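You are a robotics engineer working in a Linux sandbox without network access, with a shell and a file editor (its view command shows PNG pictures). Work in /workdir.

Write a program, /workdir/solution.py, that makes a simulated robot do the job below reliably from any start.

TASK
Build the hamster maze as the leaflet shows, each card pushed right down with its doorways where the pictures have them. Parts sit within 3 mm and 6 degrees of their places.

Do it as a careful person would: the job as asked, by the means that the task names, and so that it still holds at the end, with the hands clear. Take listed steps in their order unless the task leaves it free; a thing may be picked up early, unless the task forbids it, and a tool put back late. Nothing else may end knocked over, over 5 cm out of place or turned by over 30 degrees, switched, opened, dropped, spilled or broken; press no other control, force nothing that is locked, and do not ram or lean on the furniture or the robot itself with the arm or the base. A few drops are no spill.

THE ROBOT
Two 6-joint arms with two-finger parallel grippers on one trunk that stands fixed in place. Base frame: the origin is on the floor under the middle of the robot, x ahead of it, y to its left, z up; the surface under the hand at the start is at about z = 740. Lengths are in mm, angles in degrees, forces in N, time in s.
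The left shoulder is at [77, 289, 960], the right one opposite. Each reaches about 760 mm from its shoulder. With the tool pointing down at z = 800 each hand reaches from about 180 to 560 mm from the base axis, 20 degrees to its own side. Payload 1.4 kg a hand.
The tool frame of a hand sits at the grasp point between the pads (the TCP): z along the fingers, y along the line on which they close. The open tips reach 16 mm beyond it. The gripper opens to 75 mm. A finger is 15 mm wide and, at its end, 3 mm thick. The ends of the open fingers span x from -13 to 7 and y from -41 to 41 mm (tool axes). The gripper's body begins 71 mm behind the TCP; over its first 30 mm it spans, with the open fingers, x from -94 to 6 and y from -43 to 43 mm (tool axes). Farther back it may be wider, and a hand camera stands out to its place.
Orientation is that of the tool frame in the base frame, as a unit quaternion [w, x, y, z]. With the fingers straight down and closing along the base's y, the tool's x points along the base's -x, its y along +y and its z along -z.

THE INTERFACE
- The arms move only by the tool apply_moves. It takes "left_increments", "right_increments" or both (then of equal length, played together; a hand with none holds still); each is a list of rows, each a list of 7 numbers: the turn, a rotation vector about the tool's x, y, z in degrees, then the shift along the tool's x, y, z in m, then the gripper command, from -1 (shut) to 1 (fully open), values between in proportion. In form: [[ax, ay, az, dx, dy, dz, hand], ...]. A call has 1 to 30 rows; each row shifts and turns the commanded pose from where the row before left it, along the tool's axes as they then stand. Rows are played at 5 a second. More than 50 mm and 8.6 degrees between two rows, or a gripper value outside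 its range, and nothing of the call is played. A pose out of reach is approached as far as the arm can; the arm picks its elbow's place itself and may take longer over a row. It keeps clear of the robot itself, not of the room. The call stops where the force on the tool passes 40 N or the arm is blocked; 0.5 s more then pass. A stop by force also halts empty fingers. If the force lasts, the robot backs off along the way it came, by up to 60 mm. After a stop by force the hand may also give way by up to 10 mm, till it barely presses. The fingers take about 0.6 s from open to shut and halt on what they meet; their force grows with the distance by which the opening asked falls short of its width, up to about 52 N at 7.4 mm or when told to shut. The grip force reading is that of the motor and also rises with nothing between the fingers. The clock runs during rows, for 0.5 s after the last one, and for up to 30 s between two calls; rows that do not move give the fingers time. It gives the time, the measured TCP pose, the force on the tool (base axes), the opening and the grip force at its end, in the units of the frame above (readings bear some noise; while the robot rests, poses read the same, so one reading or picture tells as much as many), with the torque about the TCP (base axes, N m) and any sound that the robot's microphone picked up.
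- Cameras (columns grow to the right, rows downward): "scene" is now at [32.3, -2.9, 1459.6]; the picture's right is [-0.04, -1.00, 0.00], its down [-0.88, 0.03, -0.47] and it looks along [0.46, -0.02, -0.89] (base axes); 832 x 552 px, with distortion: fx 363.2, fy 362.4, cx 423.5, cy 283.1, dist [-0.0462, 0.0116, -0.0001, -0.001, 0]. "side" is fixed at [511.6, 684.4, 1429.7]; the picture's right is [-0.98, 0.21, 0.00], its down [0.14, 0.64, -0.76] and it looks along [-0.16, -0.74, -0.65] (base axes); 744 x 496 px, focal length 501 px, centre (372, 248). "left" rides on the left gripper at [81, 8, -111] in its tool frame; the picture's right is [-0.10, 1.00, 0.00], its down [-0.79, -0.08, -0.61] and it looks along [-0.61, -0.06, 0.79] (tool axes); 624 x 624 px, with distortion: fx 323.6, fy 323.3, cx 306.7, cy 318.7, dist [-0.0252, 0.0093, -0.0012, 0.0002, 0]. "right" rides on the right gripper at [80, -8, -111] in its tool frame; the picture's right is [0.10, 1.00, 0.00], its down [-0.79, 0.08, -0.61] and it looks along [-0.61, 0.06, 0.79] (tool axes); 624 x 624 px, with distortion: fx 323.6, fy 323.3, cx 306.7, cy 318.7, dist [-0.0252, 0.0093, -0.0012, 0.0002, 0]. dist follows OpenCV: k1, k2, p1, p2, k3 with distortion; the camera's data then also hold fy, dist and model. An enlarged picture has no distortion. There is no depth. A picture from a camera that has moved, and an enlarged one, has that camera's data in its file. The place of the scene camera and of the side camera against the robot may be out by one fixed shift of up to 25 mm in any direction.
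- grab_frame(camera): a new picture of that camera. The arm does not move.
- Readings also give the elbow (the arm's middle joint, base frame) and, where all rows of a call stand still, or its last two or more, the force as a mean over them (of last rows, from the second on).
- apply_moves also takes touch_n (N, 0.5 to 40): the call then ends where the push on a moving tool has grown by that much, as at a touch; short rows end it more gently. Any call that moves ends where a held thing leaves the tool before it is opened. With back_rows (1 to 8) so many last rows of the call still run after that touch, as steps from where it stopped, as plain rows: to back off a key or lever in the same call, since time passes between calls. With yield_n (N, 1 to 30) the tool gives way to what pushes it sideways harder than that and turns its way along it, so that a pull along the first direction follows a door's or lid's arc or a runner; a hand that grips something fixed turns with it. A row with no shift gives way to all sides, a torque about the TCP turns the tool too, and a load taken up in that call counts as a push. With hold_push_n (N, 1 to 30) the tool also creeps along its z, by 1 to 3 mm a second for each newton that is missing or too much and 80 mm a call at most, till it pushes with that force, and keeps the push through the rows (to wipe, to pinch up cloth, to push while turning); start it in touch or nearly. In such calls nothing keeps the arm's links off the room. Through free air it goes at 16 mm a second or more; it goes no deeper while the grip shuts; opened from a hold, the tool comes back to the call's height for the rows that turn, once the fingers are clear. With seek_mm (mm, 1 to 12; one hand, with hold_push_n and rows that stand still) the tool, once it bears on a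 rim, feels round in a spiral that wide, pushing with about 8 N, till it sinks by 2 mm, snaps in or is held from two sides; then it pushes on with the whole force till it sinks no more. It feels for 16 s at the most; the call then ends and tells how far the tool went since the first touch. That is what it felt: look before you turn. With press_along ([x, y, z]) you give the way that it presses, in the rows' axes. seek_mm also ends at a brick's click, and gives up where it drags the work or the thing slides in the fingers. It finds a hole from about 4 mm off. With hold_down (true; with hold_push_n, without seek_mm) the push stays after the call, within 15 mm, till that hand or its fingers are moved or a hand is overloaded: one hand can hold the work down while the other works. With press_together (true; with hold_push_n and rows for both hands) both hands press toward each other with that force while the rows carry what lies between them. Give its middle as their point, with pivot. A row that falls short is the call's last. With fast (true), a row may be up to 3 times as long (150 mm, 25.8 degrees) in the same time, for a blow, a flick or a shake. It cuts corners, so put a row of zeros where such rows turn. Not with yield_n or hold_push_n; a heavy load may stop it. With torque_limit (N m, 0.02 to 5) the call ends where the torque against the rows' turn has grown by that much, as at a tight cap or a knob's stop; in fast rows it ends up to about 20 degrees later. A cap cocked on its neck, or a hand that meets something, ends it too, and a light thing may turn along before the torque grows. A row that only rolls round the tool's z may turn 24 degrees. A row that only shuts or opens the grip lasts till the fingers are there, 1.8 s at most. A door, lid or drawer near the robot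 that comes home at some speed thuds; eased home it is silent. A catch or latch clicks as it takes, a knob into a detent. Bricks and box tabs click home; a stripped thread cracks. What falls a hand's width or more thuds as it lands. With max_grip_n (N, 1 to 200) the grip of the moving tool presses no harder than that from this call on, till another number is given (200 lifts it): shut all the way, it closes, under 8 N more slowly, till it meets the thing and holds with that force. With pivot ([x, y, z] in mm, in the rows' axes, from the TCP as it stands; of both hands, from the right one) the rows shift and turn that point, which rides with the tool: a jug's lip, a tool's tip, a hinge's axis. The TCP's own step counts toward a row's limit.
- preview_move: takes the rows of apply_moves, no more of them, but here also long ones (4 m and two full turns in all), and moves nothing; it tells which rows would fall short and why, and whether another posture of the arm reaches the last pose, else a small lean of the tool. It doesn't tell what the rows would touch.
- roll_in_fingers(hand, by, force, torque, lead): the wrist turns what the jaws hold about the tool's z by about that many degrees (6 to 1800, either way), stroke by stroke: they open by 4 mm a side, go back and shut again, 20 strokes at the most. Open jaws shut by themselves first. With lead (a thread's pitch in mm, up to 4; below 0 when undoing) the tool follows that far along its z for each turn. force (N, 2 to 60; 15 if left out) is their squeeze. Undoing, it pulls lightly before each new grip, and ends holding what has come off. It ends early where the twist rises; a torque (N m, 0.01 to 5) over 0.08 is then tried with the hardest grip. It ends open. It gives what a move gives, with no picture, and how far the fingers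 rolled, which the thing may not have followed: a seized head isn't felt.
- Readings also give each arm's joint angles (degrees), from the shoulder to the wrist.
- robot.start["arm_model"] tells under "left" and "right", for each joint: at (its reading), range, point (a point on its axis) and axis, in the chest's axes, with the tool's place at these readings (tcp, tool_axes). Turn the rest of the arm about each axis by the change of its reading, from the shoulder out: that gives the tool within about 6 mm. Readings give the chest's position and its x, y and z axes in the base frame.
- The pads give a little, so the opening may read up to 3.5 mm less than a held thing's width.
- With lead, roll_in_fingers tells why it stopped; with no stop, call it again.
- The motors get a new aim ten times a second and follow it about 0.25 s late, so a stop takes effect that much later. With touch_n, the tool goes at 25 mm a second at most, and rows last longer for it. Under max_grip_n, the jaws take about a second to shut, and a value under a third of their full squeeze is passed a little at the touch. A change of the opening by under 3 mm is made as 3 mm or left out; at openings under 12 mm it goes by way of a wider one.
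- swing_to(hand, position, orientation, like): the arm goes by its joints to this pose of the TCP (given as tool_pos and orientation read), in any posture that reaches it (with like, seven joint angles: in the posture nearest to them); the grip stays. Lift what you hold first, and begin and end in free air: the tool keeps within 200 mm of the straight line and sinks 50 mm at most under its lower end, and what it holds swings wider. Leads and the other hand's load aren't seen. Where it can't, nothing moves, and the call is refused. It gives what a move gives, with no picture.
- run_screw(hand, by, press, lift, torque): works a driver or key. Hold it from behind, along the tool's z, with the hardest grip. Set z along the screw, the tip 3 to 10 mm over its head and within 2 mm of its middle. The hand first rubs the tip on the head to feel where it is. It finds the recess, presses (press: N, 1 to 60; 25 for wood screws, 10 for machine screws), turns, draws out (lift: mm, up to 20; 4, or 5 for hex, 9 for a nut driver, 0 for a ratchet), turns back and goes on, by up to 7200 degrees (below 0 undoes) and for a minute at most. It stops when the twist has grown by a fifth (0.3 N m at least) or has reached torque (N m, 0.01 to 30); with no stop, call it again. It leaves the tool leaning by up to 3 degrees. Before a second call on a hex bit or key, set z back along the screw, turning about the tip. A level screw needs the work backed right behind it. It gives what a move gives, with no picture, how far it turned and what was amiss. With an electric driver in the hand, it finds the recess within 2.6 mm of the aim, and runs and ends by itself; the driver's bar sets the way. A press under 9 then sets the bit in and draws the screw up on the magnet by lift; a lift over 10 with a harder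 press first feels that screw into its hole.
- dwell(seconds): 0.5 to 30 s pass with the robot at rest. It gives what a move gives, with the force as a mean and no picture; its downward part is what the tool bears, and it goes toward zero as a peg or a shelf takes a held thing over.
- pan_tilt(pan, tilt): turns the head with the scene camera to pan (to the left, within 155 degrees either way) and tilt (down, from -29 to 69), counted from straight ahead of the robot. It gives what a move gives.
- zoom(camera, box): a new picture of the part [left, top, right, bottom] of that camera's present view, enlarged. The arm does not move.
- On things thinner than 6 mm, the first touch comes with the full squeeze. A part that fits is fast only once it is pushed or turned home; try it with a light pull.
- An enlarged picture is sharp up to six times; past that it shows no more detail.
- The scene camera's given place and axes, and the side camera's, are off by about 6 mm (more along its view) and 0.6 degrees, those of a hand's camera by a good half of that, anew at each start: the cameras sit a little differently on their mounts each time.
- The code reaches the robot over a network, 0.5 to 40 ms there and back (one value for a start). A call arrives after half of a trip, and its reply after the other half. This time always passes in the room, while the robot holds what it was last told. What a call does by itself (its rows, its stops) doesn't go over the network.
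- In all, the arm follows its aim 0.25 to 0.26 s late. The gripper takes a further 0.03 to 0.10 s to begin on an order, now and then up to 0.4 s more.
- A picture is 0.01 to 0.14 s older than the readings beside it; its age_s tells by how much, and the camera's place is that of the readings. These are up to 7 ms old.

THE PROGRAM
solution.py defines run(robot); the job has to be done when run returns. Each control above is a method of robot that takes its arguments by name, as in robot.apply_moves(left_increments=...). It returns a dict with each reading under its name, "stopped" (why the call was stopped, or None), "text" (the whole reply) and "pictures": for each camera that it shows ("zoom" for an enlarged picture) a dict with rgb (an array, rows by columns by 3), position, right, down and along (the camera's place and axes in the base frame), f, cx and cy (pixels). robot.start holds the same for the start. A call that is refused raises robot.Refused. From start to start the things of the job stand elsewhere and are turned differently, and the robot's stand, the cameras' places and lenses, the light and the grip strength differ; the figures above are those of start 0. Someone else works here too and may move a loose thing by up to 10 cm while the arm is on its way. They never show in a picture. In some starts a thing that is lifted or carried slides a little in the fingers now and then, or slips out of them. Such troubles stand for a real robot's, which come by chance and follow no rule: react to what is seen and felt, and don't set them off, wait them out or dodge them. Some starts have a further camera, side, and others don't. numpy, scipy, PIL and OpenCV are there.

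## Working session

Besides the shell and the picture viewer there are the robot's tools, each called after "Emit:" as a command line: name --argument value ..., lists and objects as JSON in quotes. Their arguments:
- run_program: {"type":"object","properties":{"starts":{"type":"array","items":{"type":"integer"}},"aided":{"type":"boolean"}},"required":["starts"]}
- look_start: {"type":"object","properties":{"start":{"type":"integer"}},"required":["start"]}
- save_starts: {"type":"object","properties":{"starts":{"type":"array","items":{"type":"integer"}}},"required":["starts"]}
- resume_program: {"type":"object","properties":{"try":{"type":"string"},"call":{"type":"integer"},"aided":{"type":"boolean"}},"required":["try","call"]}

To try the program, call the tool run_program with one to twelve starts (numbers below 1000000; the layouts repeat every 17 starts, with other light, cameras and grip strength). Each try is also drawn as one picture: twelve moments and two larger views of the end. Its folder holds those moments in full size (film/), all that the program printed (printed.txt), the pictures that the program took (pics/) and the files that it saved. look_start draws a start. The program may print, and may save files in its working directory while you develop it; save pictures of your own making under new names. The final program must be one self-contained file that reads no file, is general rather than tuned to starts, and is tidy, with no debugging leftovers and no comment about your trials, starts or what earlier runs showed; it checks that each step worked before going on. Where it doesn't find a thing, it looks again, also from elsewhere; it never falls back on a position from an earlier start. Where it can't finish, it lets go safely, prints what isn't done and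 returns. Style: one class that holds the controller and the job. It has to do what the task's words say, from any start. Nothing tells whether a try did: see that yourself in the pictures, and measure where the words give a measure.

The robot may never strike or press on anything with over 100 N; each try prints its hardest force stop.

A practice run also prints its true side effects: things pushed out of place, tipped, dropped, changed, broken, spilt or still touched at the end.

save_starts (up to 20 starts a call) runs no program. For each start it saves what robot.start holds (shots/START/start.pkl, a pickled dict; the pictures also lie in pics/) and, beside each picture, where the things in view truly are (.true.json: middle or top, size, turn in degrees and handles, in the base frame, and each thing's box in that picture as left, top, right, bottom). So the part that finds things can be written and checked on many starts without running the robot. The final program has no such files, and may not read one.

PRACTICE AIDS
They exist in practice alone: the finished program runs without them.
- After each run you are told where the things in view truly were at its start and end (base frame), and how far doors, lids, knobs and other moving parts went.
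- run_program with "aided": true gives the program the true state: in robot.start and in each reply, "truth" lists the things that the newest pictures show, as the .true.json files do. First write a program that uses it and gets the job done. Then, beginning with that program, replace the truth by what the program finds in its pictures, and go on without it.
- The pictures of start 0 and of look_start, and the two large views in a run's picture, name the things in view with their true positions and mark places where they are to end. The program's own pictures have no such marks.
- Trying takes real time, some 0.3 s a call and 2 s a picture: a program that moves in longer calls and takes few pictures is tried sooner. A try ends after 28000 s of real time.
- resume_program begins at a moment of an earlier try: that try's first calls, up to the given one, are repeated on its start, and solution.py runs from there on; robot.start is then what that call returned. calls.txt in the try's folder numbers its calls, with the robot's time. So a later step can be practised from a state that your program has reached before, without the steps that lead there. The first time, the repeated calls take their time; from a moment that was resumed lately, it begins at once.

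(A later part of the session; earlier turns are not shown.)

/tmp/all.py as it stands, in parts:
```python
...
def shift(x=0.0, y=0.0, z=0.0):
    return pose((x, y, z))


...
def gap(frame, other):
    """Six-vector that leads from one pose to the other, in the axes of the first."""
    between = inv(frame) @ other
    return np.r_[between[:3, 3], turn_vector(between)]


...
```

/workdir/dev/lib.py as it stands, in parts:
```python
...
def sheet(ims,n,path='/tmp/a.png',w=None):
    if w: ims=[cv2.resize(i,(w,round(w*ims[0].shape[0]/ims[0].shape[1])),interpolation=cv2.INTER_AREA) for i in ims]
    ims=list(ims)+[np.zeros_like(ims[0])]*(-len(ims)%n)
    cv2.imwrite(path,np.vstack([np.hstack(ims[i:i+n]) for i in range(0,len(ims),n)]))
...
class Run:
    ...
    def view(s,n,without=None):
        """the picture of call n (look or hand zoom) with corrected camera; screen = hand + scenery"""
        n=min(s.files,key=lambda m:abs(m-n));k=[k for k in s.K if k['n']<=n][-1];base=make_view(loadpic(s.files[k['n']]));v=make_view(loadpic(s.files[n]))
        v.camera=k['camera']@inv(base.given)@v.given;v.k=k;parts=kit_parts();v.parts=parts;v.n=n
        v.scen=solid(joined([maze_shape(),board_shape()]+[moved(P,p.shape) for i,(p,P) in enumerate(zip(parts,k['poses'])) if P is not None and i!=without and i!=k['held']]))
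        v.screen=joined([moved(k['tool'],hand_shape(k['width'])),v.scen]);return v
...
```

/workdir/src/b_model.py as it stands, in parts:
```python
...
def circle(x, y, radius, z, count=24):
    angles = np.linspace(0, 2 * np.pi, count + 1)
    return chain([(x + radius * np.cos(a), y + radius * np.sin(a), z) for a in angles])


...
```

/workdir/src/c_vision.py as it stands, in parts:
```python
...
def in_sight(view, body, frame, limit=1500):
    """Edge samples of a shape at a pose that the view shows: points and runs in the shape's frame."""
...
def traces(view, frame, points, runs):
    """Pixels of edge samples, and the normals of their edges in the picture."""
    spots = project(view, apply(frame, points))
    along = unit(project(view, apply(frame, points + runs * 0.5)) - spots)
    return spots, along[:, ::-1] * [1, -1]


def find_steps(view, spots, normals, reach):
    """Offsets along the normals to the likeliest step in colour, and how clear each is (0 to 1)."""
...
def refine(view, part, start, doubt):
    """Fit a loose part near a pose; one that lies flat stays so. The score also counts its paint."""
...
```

```bash
cd /workdir; ./S 1 | grep -v held; echo; ./S 0 | grep -v "held\|follow" | head -150
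```

```text
 22 examine purple cup [51.41 346.64 11.] 0.8 75 0.94 [51.13 346.01 11.] [0. 0. 1.] [(0.97, 0), (0.74, 180), (0.54, 88), (0.54, 88)]
 22 study [0.97 0.74 0.54 0.54]
 22 PICK purple cup left 9.7 width 30.5 gape 22 (0, 0, 0) [0.55 -0.33 -0.77] [42.96 350.9 27.9]
 26 follow 0.87 71 0.8 [-1.18 -0.73 0.02]
 32 follow 0.79 64 0.8 [1.39 0.47 1.11]
 38 follow 0.65 54 0.87 [2.44 0.37 4.68]
 43 at grasp [-1.68 1.08 -0.11 0.26 0.86 0.01]
 44 width 30.0
 48 PLACE 6.0 [62. -93. 6.] [0. 0. 1.] True
 53 hover [0.09 1.39 11.56 0.09 1.39 11.56]
 54 down -6 [2.56 -0.71 -0.21 2.56 -0.71 -0.21]
 55 stuck? [2.91 -0.4 0.09 2.91 -0.4 0.09]
 55 ATTEMPTS purple cup 1
 63 examine purple cup [62. -93. 17.] 0.71 62 0.26 [61.96 -93.14 17.] [0. 0. 1.] [(0.67, 0), (0.54, 180), (0.42, 88), (0.4, 88)]
 63 study [0.67 0.54 0.42 0.4]
 63 placed True 0.14
 68 examine right hurdle [-11.97 387.43 9.] 0.74 120 0.99 [-12.32 387.26 9.] [0. 0. 1.] [(0.97, 0), (0.89, 180), (0.63, 49), (0.53, 90)]
 68 study [0.97 0.89 0.63 0.53]
 72 examine right hurdle [-12.32 387.26 9.] 0.71 99 0.98 [-11.9 387.25 9.] [0. 0. 1.] [(0.93, 0), (0.72, 49), (0.71, 134), (0.53, 39)]
 72 study [1.89 0.84 0.85 0.69]
 72 PICK right hurdle left 3.6 width 12 gape 22 (0, 0, 0) [0.2 0.27 -0.94] [-19.17 377.46 23.44]
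 76 follow 0.81 137 0.93 [0.06 0.11 -0.04]
 79 follow 0.83 141 0.74 [0.62 -0.38 0.15]
 82 follow 0.69 112 0.13 [0.16 0.4 -0.54]
 82 SETBACK the right hurdle is not where it was
 87 examine right hurdle [-11.28 387.63 9.] 0.71 117 1.0 [-12.29 387.28 9.] [0. 0. 1.] [(0.94, 0), (0.91, 180), (0.63, 50), (0.55, 90)]
 87 study [0.94 0.91 0.63 0.55]
 91 examine right hurdle [-12.29 387.28 9.] 0.7 97 0.98 [-11.9 387.2 9.] [0. 0. 1.] [(0.92, 0), (0.72, 132), (0.54, 37), (0.53, 90)]
 91 study [1.86 0.86 0.71 0.81]
 91 PICK right hurdle left 3.6 width 12 gape 22 (0, 0, 0) [0.2 0.27 -0.94] [-19.17 377.42 23.44]
 95 follow 0.8 136 0.89 [-0.1 0.09 0.02]
 98 follow 0.86 146 0.67 [0.59 -0.2 0.22]
 102 follow 0.64 107 0.09 [-0.09 0.35 -0.44]
 102 SETBACK the right hurdle is not where it was
 107 examine right hurdle [-11.52 387.52 9.] 0.72 119 1.0 [-12.34 387.28 9.] [0. 0. 1.] [(0.95, 0), (0.91, 180), (0.67, 49), (0.57, 90)]
 107 study [0.95 0.91 0.67 0.57]
 111 examine right hurdle [-12.34 387.28 9.] 0.67 95 0.98 [-11.9 387.3 9.] [0. 0. 1.] [(0.89, 0), (0.72, 131), (0.71, 44), (0.69, 180)]
 111 study [1.84 0.85 0.83 1.2]
 111 PICK right hurdle left 3.6 width 12 gape 22 (0, 0, 0) [0.2 0.27 -0.94] [-19.17 377.52 23.44]
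 115 follow 0.82 140 0.89 [0.57 -0.26 -0.02]
 119 follow 0.76 129 0.8 [0.01 0.01 0.14]
 122 follow 0.65 106 0.09 [0.67 0.26 -0.28]
 122 SETBACK the right hurdle is not where it was

 22 examine purple cup [144.73 53.18 11.] 0.8 73 0.55 [144.48 52.73 11.] [0. 0. 1.] [(0.85, 0), (0.49, 180), (0.48, 88), (0.4, 88)]
 22 study [0.85 0.49 0.48 0.4]
 22 PICK purple cup right 5.8 width 30.5 gape 22 (0, 0, 0) [-0.12 0.49 -0.87] [146.13 46.06 24.89]
 41 at grasp [0.4 2.06 -1.76 -0.23 1.08 -0.38]
 42 width 29.6
 46 PLACE 2.1 [62. -93. 6.] [0. 0. 1.] True
 51 hover [-0.23 1.82 9.72 -0.23 1.82 9.72]
 53 hover [-0.12 0.01 8.47 -0.12 0.01 8.47]
 54 down -6 [0.7 0.5 -0.2 0.7 0.5 -0.2]
 55 stuck? [1.3 0.14 -0.46 1.3 0.14 -0.46]
 55 ATTEMPTS purple cup 1
 62 examine purple cup [62. -93. 17.] 0.7 63 0.28 [61.27 -92.2 17.] [0. 0. 1.] [(0.68, 0), (0.4, 180), (0.35, 88), (0.34, 88)]
 62 study [0.68 0.4 0.35 0.34]
 62 placed True 0.8
 67 examine right hurdle [-96.12 410.08 -8.] 0.59 90 0.98 [-96.36 409.76 -8.] [0. 0. 1.] [(0.82, 0), (0.6, 180), (0.5, 14), (0.28, 90)]
 67 study [0.82 0.6 0.5 0.28]
 67 PICK right hurdle left 9.6 width 12 gape 12 (0, 0, 0) [0. 0. -1.] [-95.64 410.45 4.]
 81 at grasp [0.21 -0.73 -0.9 0.2 -0.04 0.06]
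 82 width 11.3
 86 PLACE 8.6 [-42. 10. 6.] [0. 0. 1.] False
 93 set down [1.86 -1.95 -0.24 -0.26 -0.29 0.64] -0.24
 102 examine right hurdle [-42. 10. 15.] 0.75 120 0.96 [-39.95 9.27 15.] [0. 0. 1.] [(0.97, 0), (0.72, 180), (0.42, 90), (0.4, 90)]
 102 study [0.97 0.72 0.42 0.4]
 102 PICK right hurdle right 2.0 width 12 gape 22 (0, 0, 0) [0. 0. -1.] [-39.09 9.79 30.]
 114 at grasp [0.5 0.29 0.18 -0.11 -0.09 0.63]
 115 width 11.3
 119 PLACE 0.7 [0. -93. 6.] [0. 0. 1.] True
 124 hover [-1.17 3.13 11.11 -1.07 2.67 11.04]
 130 hover [-0.85 0.3 6.89 -0.98 0.88 6.95]
 132 hover [0.02 -0.11 6.16 0.07 -0.37 6.31]
 133 down -6 [0.11 -0.25 -0.11 0.16 -0.48 0.01]
 134 stuck? [-0.21 0.01 0.23 -0.14 -0.33 0.3]
 134 ATTEMPTS right hurdle 1
 141 examine right hurdle [0. -93. 15.] 0.74 118 0.93 [-0.13 -92.94 15.] [0. 0. 1.] [(0.95, 0), (0.7, 180), (0.52, 113), (0.42, 145)]
 141 study [0.95 0.7 0.52 0.42]
 141 placed True 0.23
 147 examine left hurdle [164.56 136.15 -11.] 0.76 107 0.94 [163.39 136.13 -11.] [1. 0.03 0.] [(0.96, 90), (0.77, 90), (0.67, 81), (0.6, 148)]
 147 study [0.96 0.77 0.67 0.6]
 147 PICK left hurdle left 30.2 width 44 gape 22 (0, 8, -4) [0.34 0.01 -0.94] [162.93 135.42 4.79]
 158 at grasp [0.97 -0.83 0.94 0.19 -0.11 -0.01]
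 159 width 44.1
 163 PLACE 41.3 [-69.91 321.14 8.99] [-0.01 0.98 -0.17] False
 170 set down [-3.11 0.66 0.03 -0.24 -0.81 0.94] -0.6
 177 examine left hurdle [-70. 330. 6.] 0.67 106 0.81 [-73.99 329.68 6.] [0.05 1. 0.] [(0.84, 90), (0.7, 90), (0.49, 129), (0.38, 180)]
 177 study [0.84 0.7 0.49 0.38]
 177 PICK left hurdle left 16.1 width 44 gape 22 (0, 0, 0) [-0.03 -0.64 -0.77] [-73.41 342. 19.15]
 189 at grasp [-0.77 0.38 0.16 0.65 0.42 0.26]
 190 width 43.2
 194 PLACE 12.2 [-1.09 336.12 0.91] [0.12 -0.12 0.98] False
 200 set down [-0.48 -0.2 0.25 0.13 0.02 -0.41] 0.28
 207 examine left hurdle [0. 335. 9.] 0.77 112 1.0 [-1.21 336.44 9.] [0. 0. 1.] [(1.0, 0), (0.88, 180), (0.67, 39), (0.61, 51)]
 207 study [1. 0.88 0.67 0.61]
 207 PICK left hurdle left 2.0 width 12 gape 22 (0, 0, 0) [0. 0. -1.] [-0.5 337.14 24.]
 219 at grasp [0.56 -0.71 0.28 -0.21 0.37 -0.11]
 220 width 11.3
 224 PLACE 0.9 [0. 93. 6.] [0. 0. 1.] True
 232 hover [0.12 2.08 11.78 0.15 1.95 11.86]
 234 hover [0.47 0.02 10.32 0.17 1.24 10.47]
 235 hover [0.46 -0.48 10.08 0.1 0.96 10.21]
 236 down -6 [-0.37 0.84 4.16 -0.32 0.62 4.24]
 237 stuck? [-0.52 1.15 4.86 -0.47 0.93 4.87]
 238 slide [0.42 0.91 0.] [4.82 -0.51 5.32 4.69 0.04 5.29]
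 239 down -6 [3.94 0.43 4.6 3.96 0.33 4.74]
 240 stuck? [3.94 0.85 4.56 3.97 0.71 4.7]
 241 slide [0.04 -1. 0.] [2.65 1.72 4.68 2.76 1.1 5.97]
 242 down -6 [1.72 1.33 4.53 1.65 1.62 5.04]
 243 stuck? [2.87 0.84 4.78 2.8 1.11 5.28]
 244 slide [0.08 -1. 0.] [1.33 2.02 4.9 1.41 1.61 5.77]
 245 down -6 [1.79 1.24 4.33 1.7 1.64 4.84]
 246 stuck? [2.11 0.83 4.59 2.03 1.15 5.29]
 247 slide [0.11 -0.99 0.] [0.87 1.83 4.67 0.93 1.51 5.55]
 251 hover [-0.27 0.68 11.09 -0.23 0.51 11.07]
 252 down -6 [1.96 0.3 4.5 1.89 0.58 4.79]
 253 stuck? [1.66 -0.14 4.91 1.59 0.14 5.14]
 254 slide [0. -1. 0.] [-0.13 1.01 5.04 -0.06 0.67 5.61]
 255 down -6 [0.57 0.64 4.53 0.46 1.09 4.95]
 256 stuck? [0.92 0.71 4.65 0.83 1.08 5.11]
 257 slide [0.22 -0.98 0.] [0.12 1.41 4.81 0.22 0.92 5.68]
 258 down -6 [-0.21 0.48 4.67 -0.35 1.09 4.86]
 259 stuck? [-0.23 0.36 4.68 -0.4 1.09 4.89]
 260 slide [0.45 0.89 0.] [3.52 -0.83 5.41 3.4 -0.3 5.26]
 261 down -6 [2.95 0.3 4.82 2.97 0.23 4.66]
 262 stuck? [2.64 0.28 4.86 2.64 0.25 4.72]
 263 slide [0.02 -1. 0.] [1.78 0.76 4.99 1.84 0.39 6.11]
 267 hover [1.74 1.49 13.26 1.81 1.14 13.59]
 269 hover [-0.67 -0.12 6.7 -0.47 -1.03 6.55]
 275 hover [-0.65 -0.01 4.89 -0.54 -0.5 4.71]
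 277 down -6 [-0.59 0.16 4.73 -0.69 0.58 4.48]
 278 stuck? [-0.41 -0.29 4.85 -0.52 0.15 4.55]
 279 slide [-0.03 1. 0.] [4.16 -0.01 5.82 4.04 0.47 5.37]
 280 down -6 [3.39 0.56 4.8 3.4 0.52 4.81]
 281 stuck? [3.71 0.43 4.76 3.71 0.43 4.82]
 282 slide [0.03 -1. 0.] [2.5 1.41 4.78 2.53 1.2 6.06]
 283 down -6 [2.25 1.15 4.76 2.17 1.47 5.02]
 284 stuck? [2.44 0.85 4.54 2.38 1.08 4.81]
 285 slide [0.09 -1. 0.] [0.83 1.51 4.87 0.91 1.14 5.56]
 286 down -6 [0.86 0.89 4.23 0.81 1.11 4.53]
 287 stuck? [0.63 0.91 4.4 0.59 1.08 4.73]
 288 slide [0.34 -0.94 0.] [-0.25 1.08 4.52 -0.23 0.95 5.42]
 291 hover [-0.9 -0.49 10.41 -0.89 -0.52 10.22]
 293 hover [0.06 0.51 8.95 0.25 -0.38 8.96]
 294 down -6 [0.13 -0.24 4.3 0.06 0.04 4.38]
 295 stuck? [0.11 -0.23 4.57 0.06 -0.02 4.63]
 296 slide [-0.3 -0.95 0.] [-1.35 1.87 4.47 -1.32 1.73 4.71]
 297 down -6 [-0.41 0.47 4.21 -0.44 0.59 4.53]
 298 stuck? [-0.89 0.86 4.41 -0.93 1.07 4.55]
 299 slide [0.23 0.97 0.] [4.12 -0.18 5.55 3.99 0.35 5.17]
 300 down -6 [3.39 0.64 4.65 3.37 0.72 4.78]
 301 stuck? [3.44 0.57 4.51 3.4 0.75 4.65]
 302 slide [0.04 -1. 0.] [2.14 1.31 4.58 2.19 1. 5.91]
 303 down -6 [2.12 1.14 4.18 2.05 1.47 4.67]
 304 stuck? [2.28 0.83 4.19 2.21 1.12 4.7]
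 305 slide [0.1 -1. 0.] [1.28 1.51 4.33 1.33 1.25 4.98]
 308 hover [-0.24 1.16 10.87 -0.24 1.19 10.93]
 309 down -6 [0.1 1. 3.79 0.1 1. 3.82]
 310 stuck? [0.18 0.96 4.46 0.18 0.97 4.45]
 311 slide [0.76 -0.65 0.] [0.13 0.44 4.19 0.12 0.42 5.21]
 312 down -6 [1.39 0.65 4.1 1.33 0.94 4.39]
 313 stuck? [1.29 0.65 4.18 1.2 1.03 4.53]
 314 slide [0.15 -0.99 0.] [0.08 1.36 4.31 0.13 1.12 5.14]
 315 down -6 [0.49 0.78 4.23 0.35 1.36 4.63]
 316 stuck? [0.84 0.57 4.15 0.71 1.12 4.48]
 317 slide [0.24 -0.97 0.] [0.21 1.51 4.17 0.24 1.37 4.82]
 318 down -6 [0.29 1.13 4.24 0.26 1.25 4.53]
 319 stuck? [0.62 0.94 4.12 0.59 1.03 4.47]
 320 slide [0.34 -0.94 0.] [0.48 0.9 4.12 0.54 0.56 5.]
 325 hover [0.78 -0.12 11.09 0.8 -0.23 11.23]
 331 hover [-2.51 -0.51 7.91 -2.83 0.81 7.87]
 337 hover [-0.07 -0.41 7.34 0.08 -1.11 7.39]
 338 down -6 [0.05 -0.29 4.14 -0.04 0.1 4.14]
 339 stuck? [0.06 -0.18 4.39 -0.04 0.22 4.27]
 340 slide [0.35 -0.94 0.] [-0.97 0.07 4.21 -0.94 -0.07 4.73]
 341 down -6 [0.12 0.9 3.84 0.1 0.96 3.92]
 342 stuck? [0.31 1. 4.23 0.3 1.01 4.35]
 343 slide [0.59 -0.81 0.] [-0.11 0.6 4.38 -0.04 0.25 5.28]
 344 down -6 [0.71 0.89 4.16 0.69 0.94 4.47]
 345 stuck? [0.74 0.93 4.13 0.72 1.01 4.49]
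 346 slide [0.28 -0.96 0.] [-0.4 1.21 4.18 -0.38 1.06 5.03]
 347 down -6 [0.3 0.51 3.98 0.23 0.81 4.16]
 348 stuck? [0.26 0.67 4.2 0.18 1.02 4.36]
 349 slide [0.65 -0.76 0.] [-0.18 1.25 4.4 -0.11 0.9 5.08]
 350 ATTEMPTS left hurdle 6
 357 examine left hurdle [0. 93. 15.] 0.66 95 0.97 [-15.51 90.8 15.24] [-0.87 0.06 -0.49] [(0.78, 119), (0.76, 57), (0.54, 90), (0.47, 90)]
 357 study [0.78 0.76 0.54 0.47]
 363 examine left hurdle [-15.51 90.8 15.24] 0.7 113 0.81 [-15.64 89.54 15.37] [-0.87 0.06 -0.49] [(0.78, 120), (0.7, 62), (0.6, 90), (0.45, 90)]
 363 study [1.56 1.44 1.13 0.84]
 370 examine left hurdle [-15.64 89.54 15.37] 0.68 108 0.55 [-14.92 90.57 15.32] [-0.87 0.06 -0.48] [(0.67, 119), (0.58, 60), (0.42, 180), (0.4, 155)]
 370 study [2.22 1.85 1.27 1.16]
 370 placed False 18.1
 370 PICK left hurdle left 28.2 width 18 gape 22 (12, 0, 0) [0.29 -0.02 -0.96] [-19.65 89.85 30.62]
```

```bash
cd /workdir && ./L 0 | sed -n '/^ *207 PICK/,/^ *240 /p' | grep "held\|gripped\|follow" | cut -c1-190;  ./S 0 | sed -n '/^ *370 PICK/,$p' | grep -v "held\|follow\|study" | cut -c1-150; python3 dev/v.py 0 216:3 221:3 224:3 232:3 237:3 295:3
```

```text
 211 follow 0.67 112 0.98 [0.93 -0.17 0.03]
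 214 follow 0.55 89 0.98 [0.12 -1.79 -0.02]
 218 follow 0.53 87 0.96 [-0.65 2.02 0.28]
 222 gripped 0.61 58 [-0.2 0.17 0.01 0.79 0.09 -0.4] [0.2 0.2 0.36 0.45 0.36 0.21] [-0.15 -0.11 -0.01 0.62 0.5 -0.38]
 222 gripped 0.61 58 [-0.2 0.16 0.01 0.98 0.28 -0.19] [0.2 0.2 0.36 0.45 0.36 0.21] [-0.15 -0.11 -0.01 0.62 0.5 -0.38]
 222 gripped 0.62 59 [-0.21 0.15 0.02 1.14 0.48 0.] [0.2 0.2 0.36 0.45 0.36 0.21] [-0.16 -0.11 0.01 0.59 0.47 -0.39]
 224 held 0.9 89 [-0.12 -0.07 0.04] slid 0.81 79 [0.74 -1.54 -1.15] [0.67 1.35 1.]
 227 held 0.62 60 [-0.04 0.01 0.02] slid 0.78 77 [2.14 -3.57 3.32] [0.83 1.34 1.45]
 232 held 0.73 32 [-0.05 -0. -0.12] slid 0.83 36 [-1.27 0.53 0.68] [2. 1.77 4.48]
 234 held 0.79 32 [-0.05 -0. -0.13] slid 0.9 36 [-1.06 0.32 0.69] [2.18 1.84 4.68]
 235 held 0.79 32 [-0.05 -0.01 -0.14] slid 0.79 32 [-0.94 0.05 0.81] [2.26 1.91 4.84]
 237 held 0.64 21 [-0.11 0. -0.06] slid 0.77 25 [-0.94 0.01 -0.07] [2.35 2.19 5.24]
 370 PICK left hurdle left 28.2 width 18 gape 22 (12, 0, 0) [0.29 -0.02 -0.96] [-19.65 89.85 30.62]
 384 at grasp [-0.36 0.31 0.68 -0.4 0.14 -0.08]
 385 width 17.6
 389 PLACE 23.0 [8.69 337.33 6.] [-0.97 -0.26 -0.] False
 395 set down [-0.24 0.95 -0.32 0.48 0.04 -0.01] 0.95
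 402 examine left hurdle [0. 335. 6.] 0.69 110 0.96 [-0.13 334.86 6.] [-0.97 -0.26 0.] [(0.91, 90), (0.76, 90), (0.54, 127), (0.48, 0)]
 402 PICK left hurdle left 16.3 width 44 gape 22 (0, 0, 0) [0.62 0.17 -0.77] [-10.57 332.07 20.43]
 416 SETBACK the left hurdle is not where it was
 421 examine left hurdle [0.18 335.13 6.] 0.67 107 0.96 [-0.02 334.8 6.] [-0.97 -0.26 0.] [(0.89, 90), (0.73, 90), (0.49, 180), (0.48, 0)]
 421 PICK left hurdle left 16.3 width 44 gape 22 (0, 0, 0) [0.62 0.16 -0.77] [-10.47 332.03 20.43]
 434 at grasp [0.15 -1.28 1.02 -0.67 -0.7 0.21]
 435 width 43.2
 439 PLACE 10.6 [-69.98 331.56 0.92] [-0. -0.17 0.98] False
 445 set down [2.53 2.39 -0.32 -0.07 -0.36 0.39] 0.1
 452 examine left hurdle [-70. 330. 9.] 0.8 125 0.98 [-67.83 333.8 9.] [0. 0. 1.] [(1.03, 0), (0.77, 180), (0.51, 90), (0.47, 90)]
 452 PICK left hurdle left 2.0 width 12 gape 22 (0, 0, 0) [0. 0. -1.] [-66.83 333.8 24.]
 466 at grasp [0.39 -0.11 1.06 -0.11 0. -0.23]
 467 width 11.3
 471 PLACE 0.9 [0. 93. 6.] [0. 0. 1.] True
 477 hover [0.66 -0.08 14.45 0.58 0.29 14.44]
 483 hover [0.2 0.18 9.32 0.52 -1.36 8.94]
 489 hover [0.5 1.45 8.31 0.52 1.35 8.2]
 495 down -6 [0.09 0.91 0.11 0.19 0.45 -0.]
 496 stuck? [-0.14 0.53 0.21 -0.05 0.11 -0.01]
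 496 ATTEMPTS left hurdle 1
 503 examine left hurdle [0. 93. 15.] 0.73 96 0.94 [0.38 93. 15.] [0. 0. 1.] [(0.93, 0), (0.76, 180), (0.51, 159), (0.45, 41)]
 503 placed True 0.59
```

View /tmp/a.png

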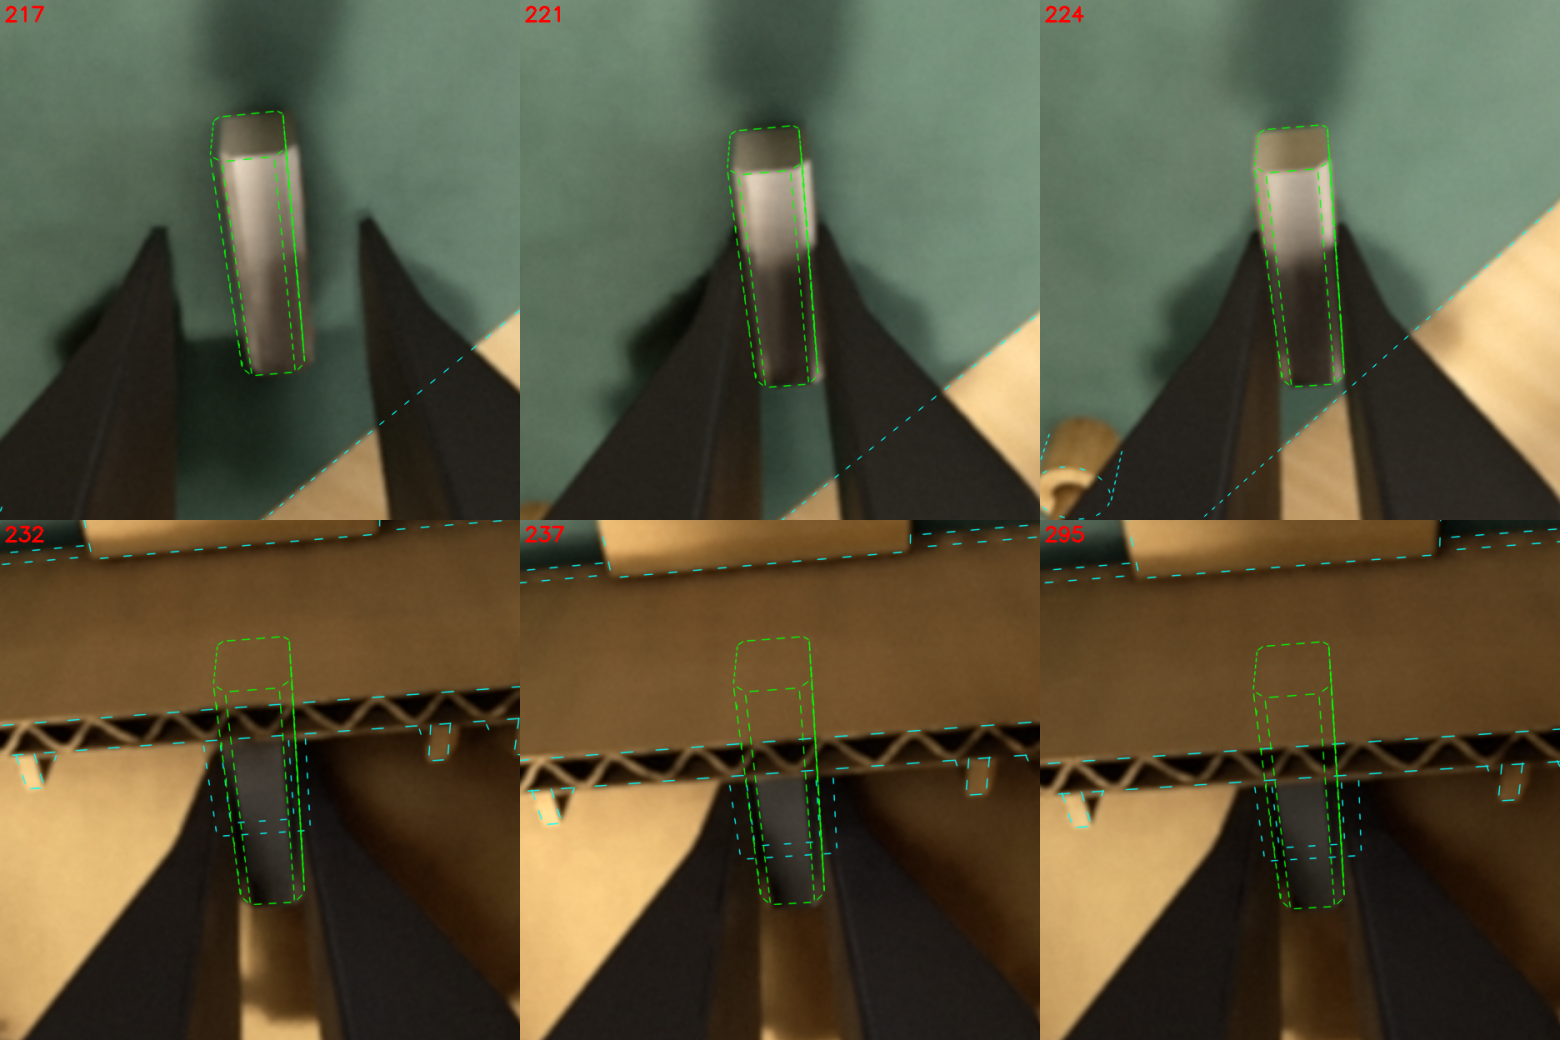

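```bash
cd /workdir && cat > dev/t38.py <<'E'
exec(open('/workdir/dev/lib.py').read())
R=Run('runs/017_start0');ims=[]
for n in(211,214,218):
    v=R.view(n,2);P=v.parts[2];p0=R.view(208,2).k['poses'][2] if 0 else [k for k in R.K if k['n']>=208][0]['poses'][2]
    for dy in(-2,-1,0,1,2):
        g=refine(v,P,p0@shift(y=dy),1);print(n,dy,'%.2f %.2f %d'%(g.score,g.share,g.count),gap(p0,g.pose)[[0,1,5]],g.step[2])
    g=refine(v,P,p0,1);k=1.3;im=cv2.resize(np.clip(v.rgb[:,:,::-1]*1.5,0,255).astype(np.uint8),None,fx=k,fy=k,interpolation=cv2.INTER_CUBIC)
    p,u=in_sight(v,P.shape,g.pose);s,nn=traces(v,g.pose,p,u);o,c=find_steps(v,s,nn,4)
    for a,b,cc in zip(s,s+nn*o[:,None],c):
        a=((a+.5)*k).astype(int);b=((b+.5)*k).astype(int);cv2.circle(im,tuple(map(int,a)),1,(0,255,0) if cc>.3 else (0,0,255),-1);cv2.line(im,tuple(map(int,a)),tuple(map(int,b)),(255,255,0),1)
    ims.append(im[130:680,255:555])
sheet(ims,3)
E
python3 dev/t38.py; cat > solution.py <<'E'
def run(robot):
    import numpy as np
    print(robot.start['left_tool_pos'],robot.start['left_gripper_width'])
    g=-1
    r=robot.apply_moves(left_increments=[[0,0,0,0,0,-0.014,g],[0,0,0,0,0,0,g]]);print(r['left_tool_pos'],r['left_force'])
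    r=robot.apply_moves(left_increments=[[0,0,0,0,0,0,g]]*3,hold_push_n=6,seek_mm=5,press_along=[0,0,1]);print(r['text'][:900])
    r=robot.grab_frame(camera='left');print(r['text'][:300])
E
```

```text
211 -2 0.40 0.16 26 [ 0.95 -2.09  0.08] 0.002611029788325652
211 -1 0.88 0.66 109 [ 0.45 -0.17  0.05] 0.01778358710796396
211 0 0.88 0.65 108 [ 0.45 -0.17  0.05] 0.017616549922057394
211 1 0.43 0.20 32 [0.94 1.5  0.02] 0.0037705936404444605
211 2 0.42 0.18 29 [0.45 1.5  0.03] 0.0031476400148587698
214 -2 0.77 0.54 88 [ 0.53 -1.96  0.02] -0.00413791887233457
214 -1 0.40 0.17 23 [ 0.62 -1.12 -2.77] 0.003200578332894096
214 0 0.72 0.52 74 [0.48 0.14 0.16] 0.012273578206326732
214 1 0.73 0.53 69 [0.47 0.12 0.19] 0.012819482951068824
214 2 0.43 0.21 27 [0.5  1.91 0.38] 0.0048886009920353244
218 -2 0.47 0.30 50 [ 0.44 -2.09  0.33] 0.000571749448272663
218 -1 0.76 0.54 89 [0.41 0.08 0.32] 0.008889233078146468
218 0 0.77 0.55 82 [0.41 0.05 0.24] 0.01080760165584942
218 1 0.42 0.19 24 [ 0.95  0.93 -2.66] 0.009349837631221877
218 2 0.42 0.22 27 [0.41 1.75 0.44] 0.004616636519205068
```

View /tmp/a.png

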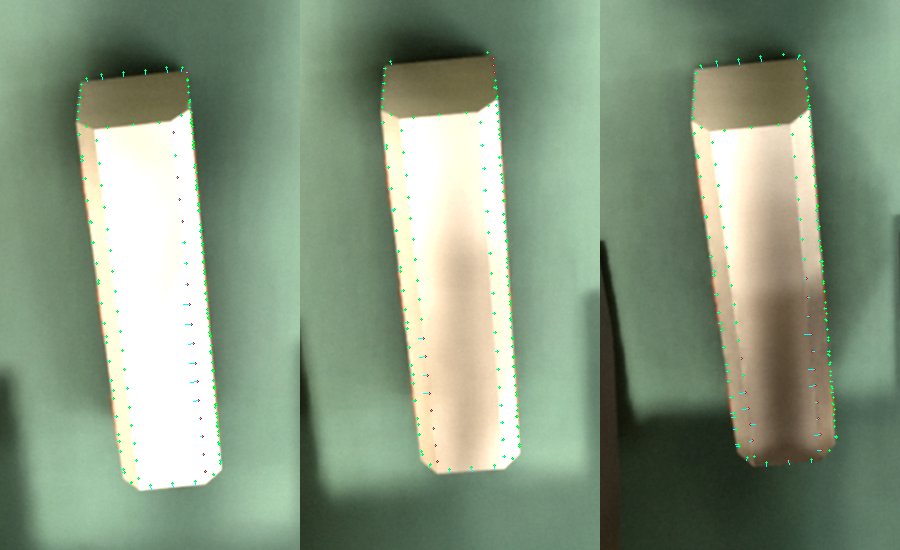

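Emit:
resume_program --try "017_start0" --call 237

```text
start 0: the program ran to its end; ended at 488 s after 3 calls; force stops 0; side effects: maze hurdle0 is still touched; picture: runs/018_start0/film.png
truly, at the start (base frame, mm): striped hurdle middle [537.0, 96.0, 746.0], turned 92.0 degrees; striped hurdle middle [277.0, 370.0, 749.0], turned 44.0 degrees; purple treat cup middle [517.0, 13.0, 768.0], turned -5.0 degrees; blue maze card middle [388.0, 150.0, 785.0], turned 0.0 degrees; yellow maze card middle [388.0, 212.0, 785.0], turned 0.0 degrees; pink maze card middle [408.0, -272.0, 785.0], turned 0.0 degrees; white maze card middle [408.0, -324.0, 785.0], turned 0.0 degrees; orange maze card middle [408.0, -220.0, 785.0], turned 0.0 degrees; green start gate middle [448.0, -385.0, 795.0], turned -90.0 degrees; red goal gate middle [373.0, -385.0, 795.0], turned -90.0 degrees; black maze flag middle [473.0, 287.0, 814.0], turned -90.0 degrees; maze base middle [373.0, -40.0, 788.0], turned -90.0 degrees; hamster maze kit board middle [373.0, -40.0, 758.0], turned -90.0 degrees; hamster maze leaflet middle [672.0, 28.0, 873.0], turned -86.0 degrees
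truly, at the end (base frame, mm): striped hurdle middle [374.0, 51.0, 774.0], turned -91.0 degrees; striped hurdle middle [373.0, -133.0, 772.0], turned 90.0 degrees; purple treat cup middle [434.0, -132.0, 774.0], turned -152.0 degrees; blue maze card middle [388.0, 150.0, 785.0], turned 0.0 degrees; yellow maze card middle [388.0, 212.0, 785.0], turned 0.0 degrees; pink maze card middle [408.0, -272.0, 785.0], turned 0.0 degrees; white maze card middle [408.0, -324.0, 785.0], turned 0.0 degrees; orange maze card middle [408.0, -220.0, 785.0], turned 0.0 degrees; green start gate middle [448.0, -385.0, 795.0], turned -90.0 degrees; red goal gate middle [373.0, -385.0, 795.0], turned -90.0 degrees; black maze flag middle [473.0, 287.0, 814.0], turned -90.0 degrees; maze base middle [373.0, -40.0, 788.0], turned -90.0 degrees; hamster maze kit board middle [373.0, -40.0, 758.0], turned -90.0 degrees; hamster maze leaflet middle [672.0, 28.0, 873.0], turned -86.0 degrees
[375.4, 53.9, 787.6] 11.3
[375.5, 53.9, 788.1] [0.5, 1.2, 5.0]
time_s: 488.1
left_tool_pos: [375.6, 55.7, 785.7]
left_orientation: [0.01, 0.722, 0.692, -0.003]
left_force: [4.2, -6.7, 8.6]
left_mean force: [-0.64, 0.34, 8.91]
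left_ft_torque: [0.13, 0.05, 0.1]
left_gripper_width: 11.4
left_grip_force: 20.0
left_joint angles: [42.5, 43.6, 0.0, 89.8, 45.5, 89.7, -49.9]
left_elbow: [209.1, 164.1, 1151.0]
right_tool_pos: [436.0, -300.2, 1238.8]
right_orientation: [0.561, -0.01, 0.828, -0.001]
right_force: [0.1, -0.5, -0.3]
right_mean force: [0.43, 0.24, 0.5]
right_ft_torque: [0.0, 0.04, -0.08]
right_gripper_width: 74.8
right_grip_force: 0.0
right_joint angles: [-0.2, -11.7, 0.0, 78.9, 44.5, 89.3, -1.1]
right_elbow: [26.0, -300.0, 1218.0]
left joints allow a turn about the tool's z of: [60.0, -170.0]
the left tool went since the first touch: [-0.7, 0.1, -1.8]
chest position: [0.0, -0.0, 960.1]
chest axes: [[1.0, 0.0, 0.0001], [0.0, 1.0, 0.0001], [-0.0001,
taken
```

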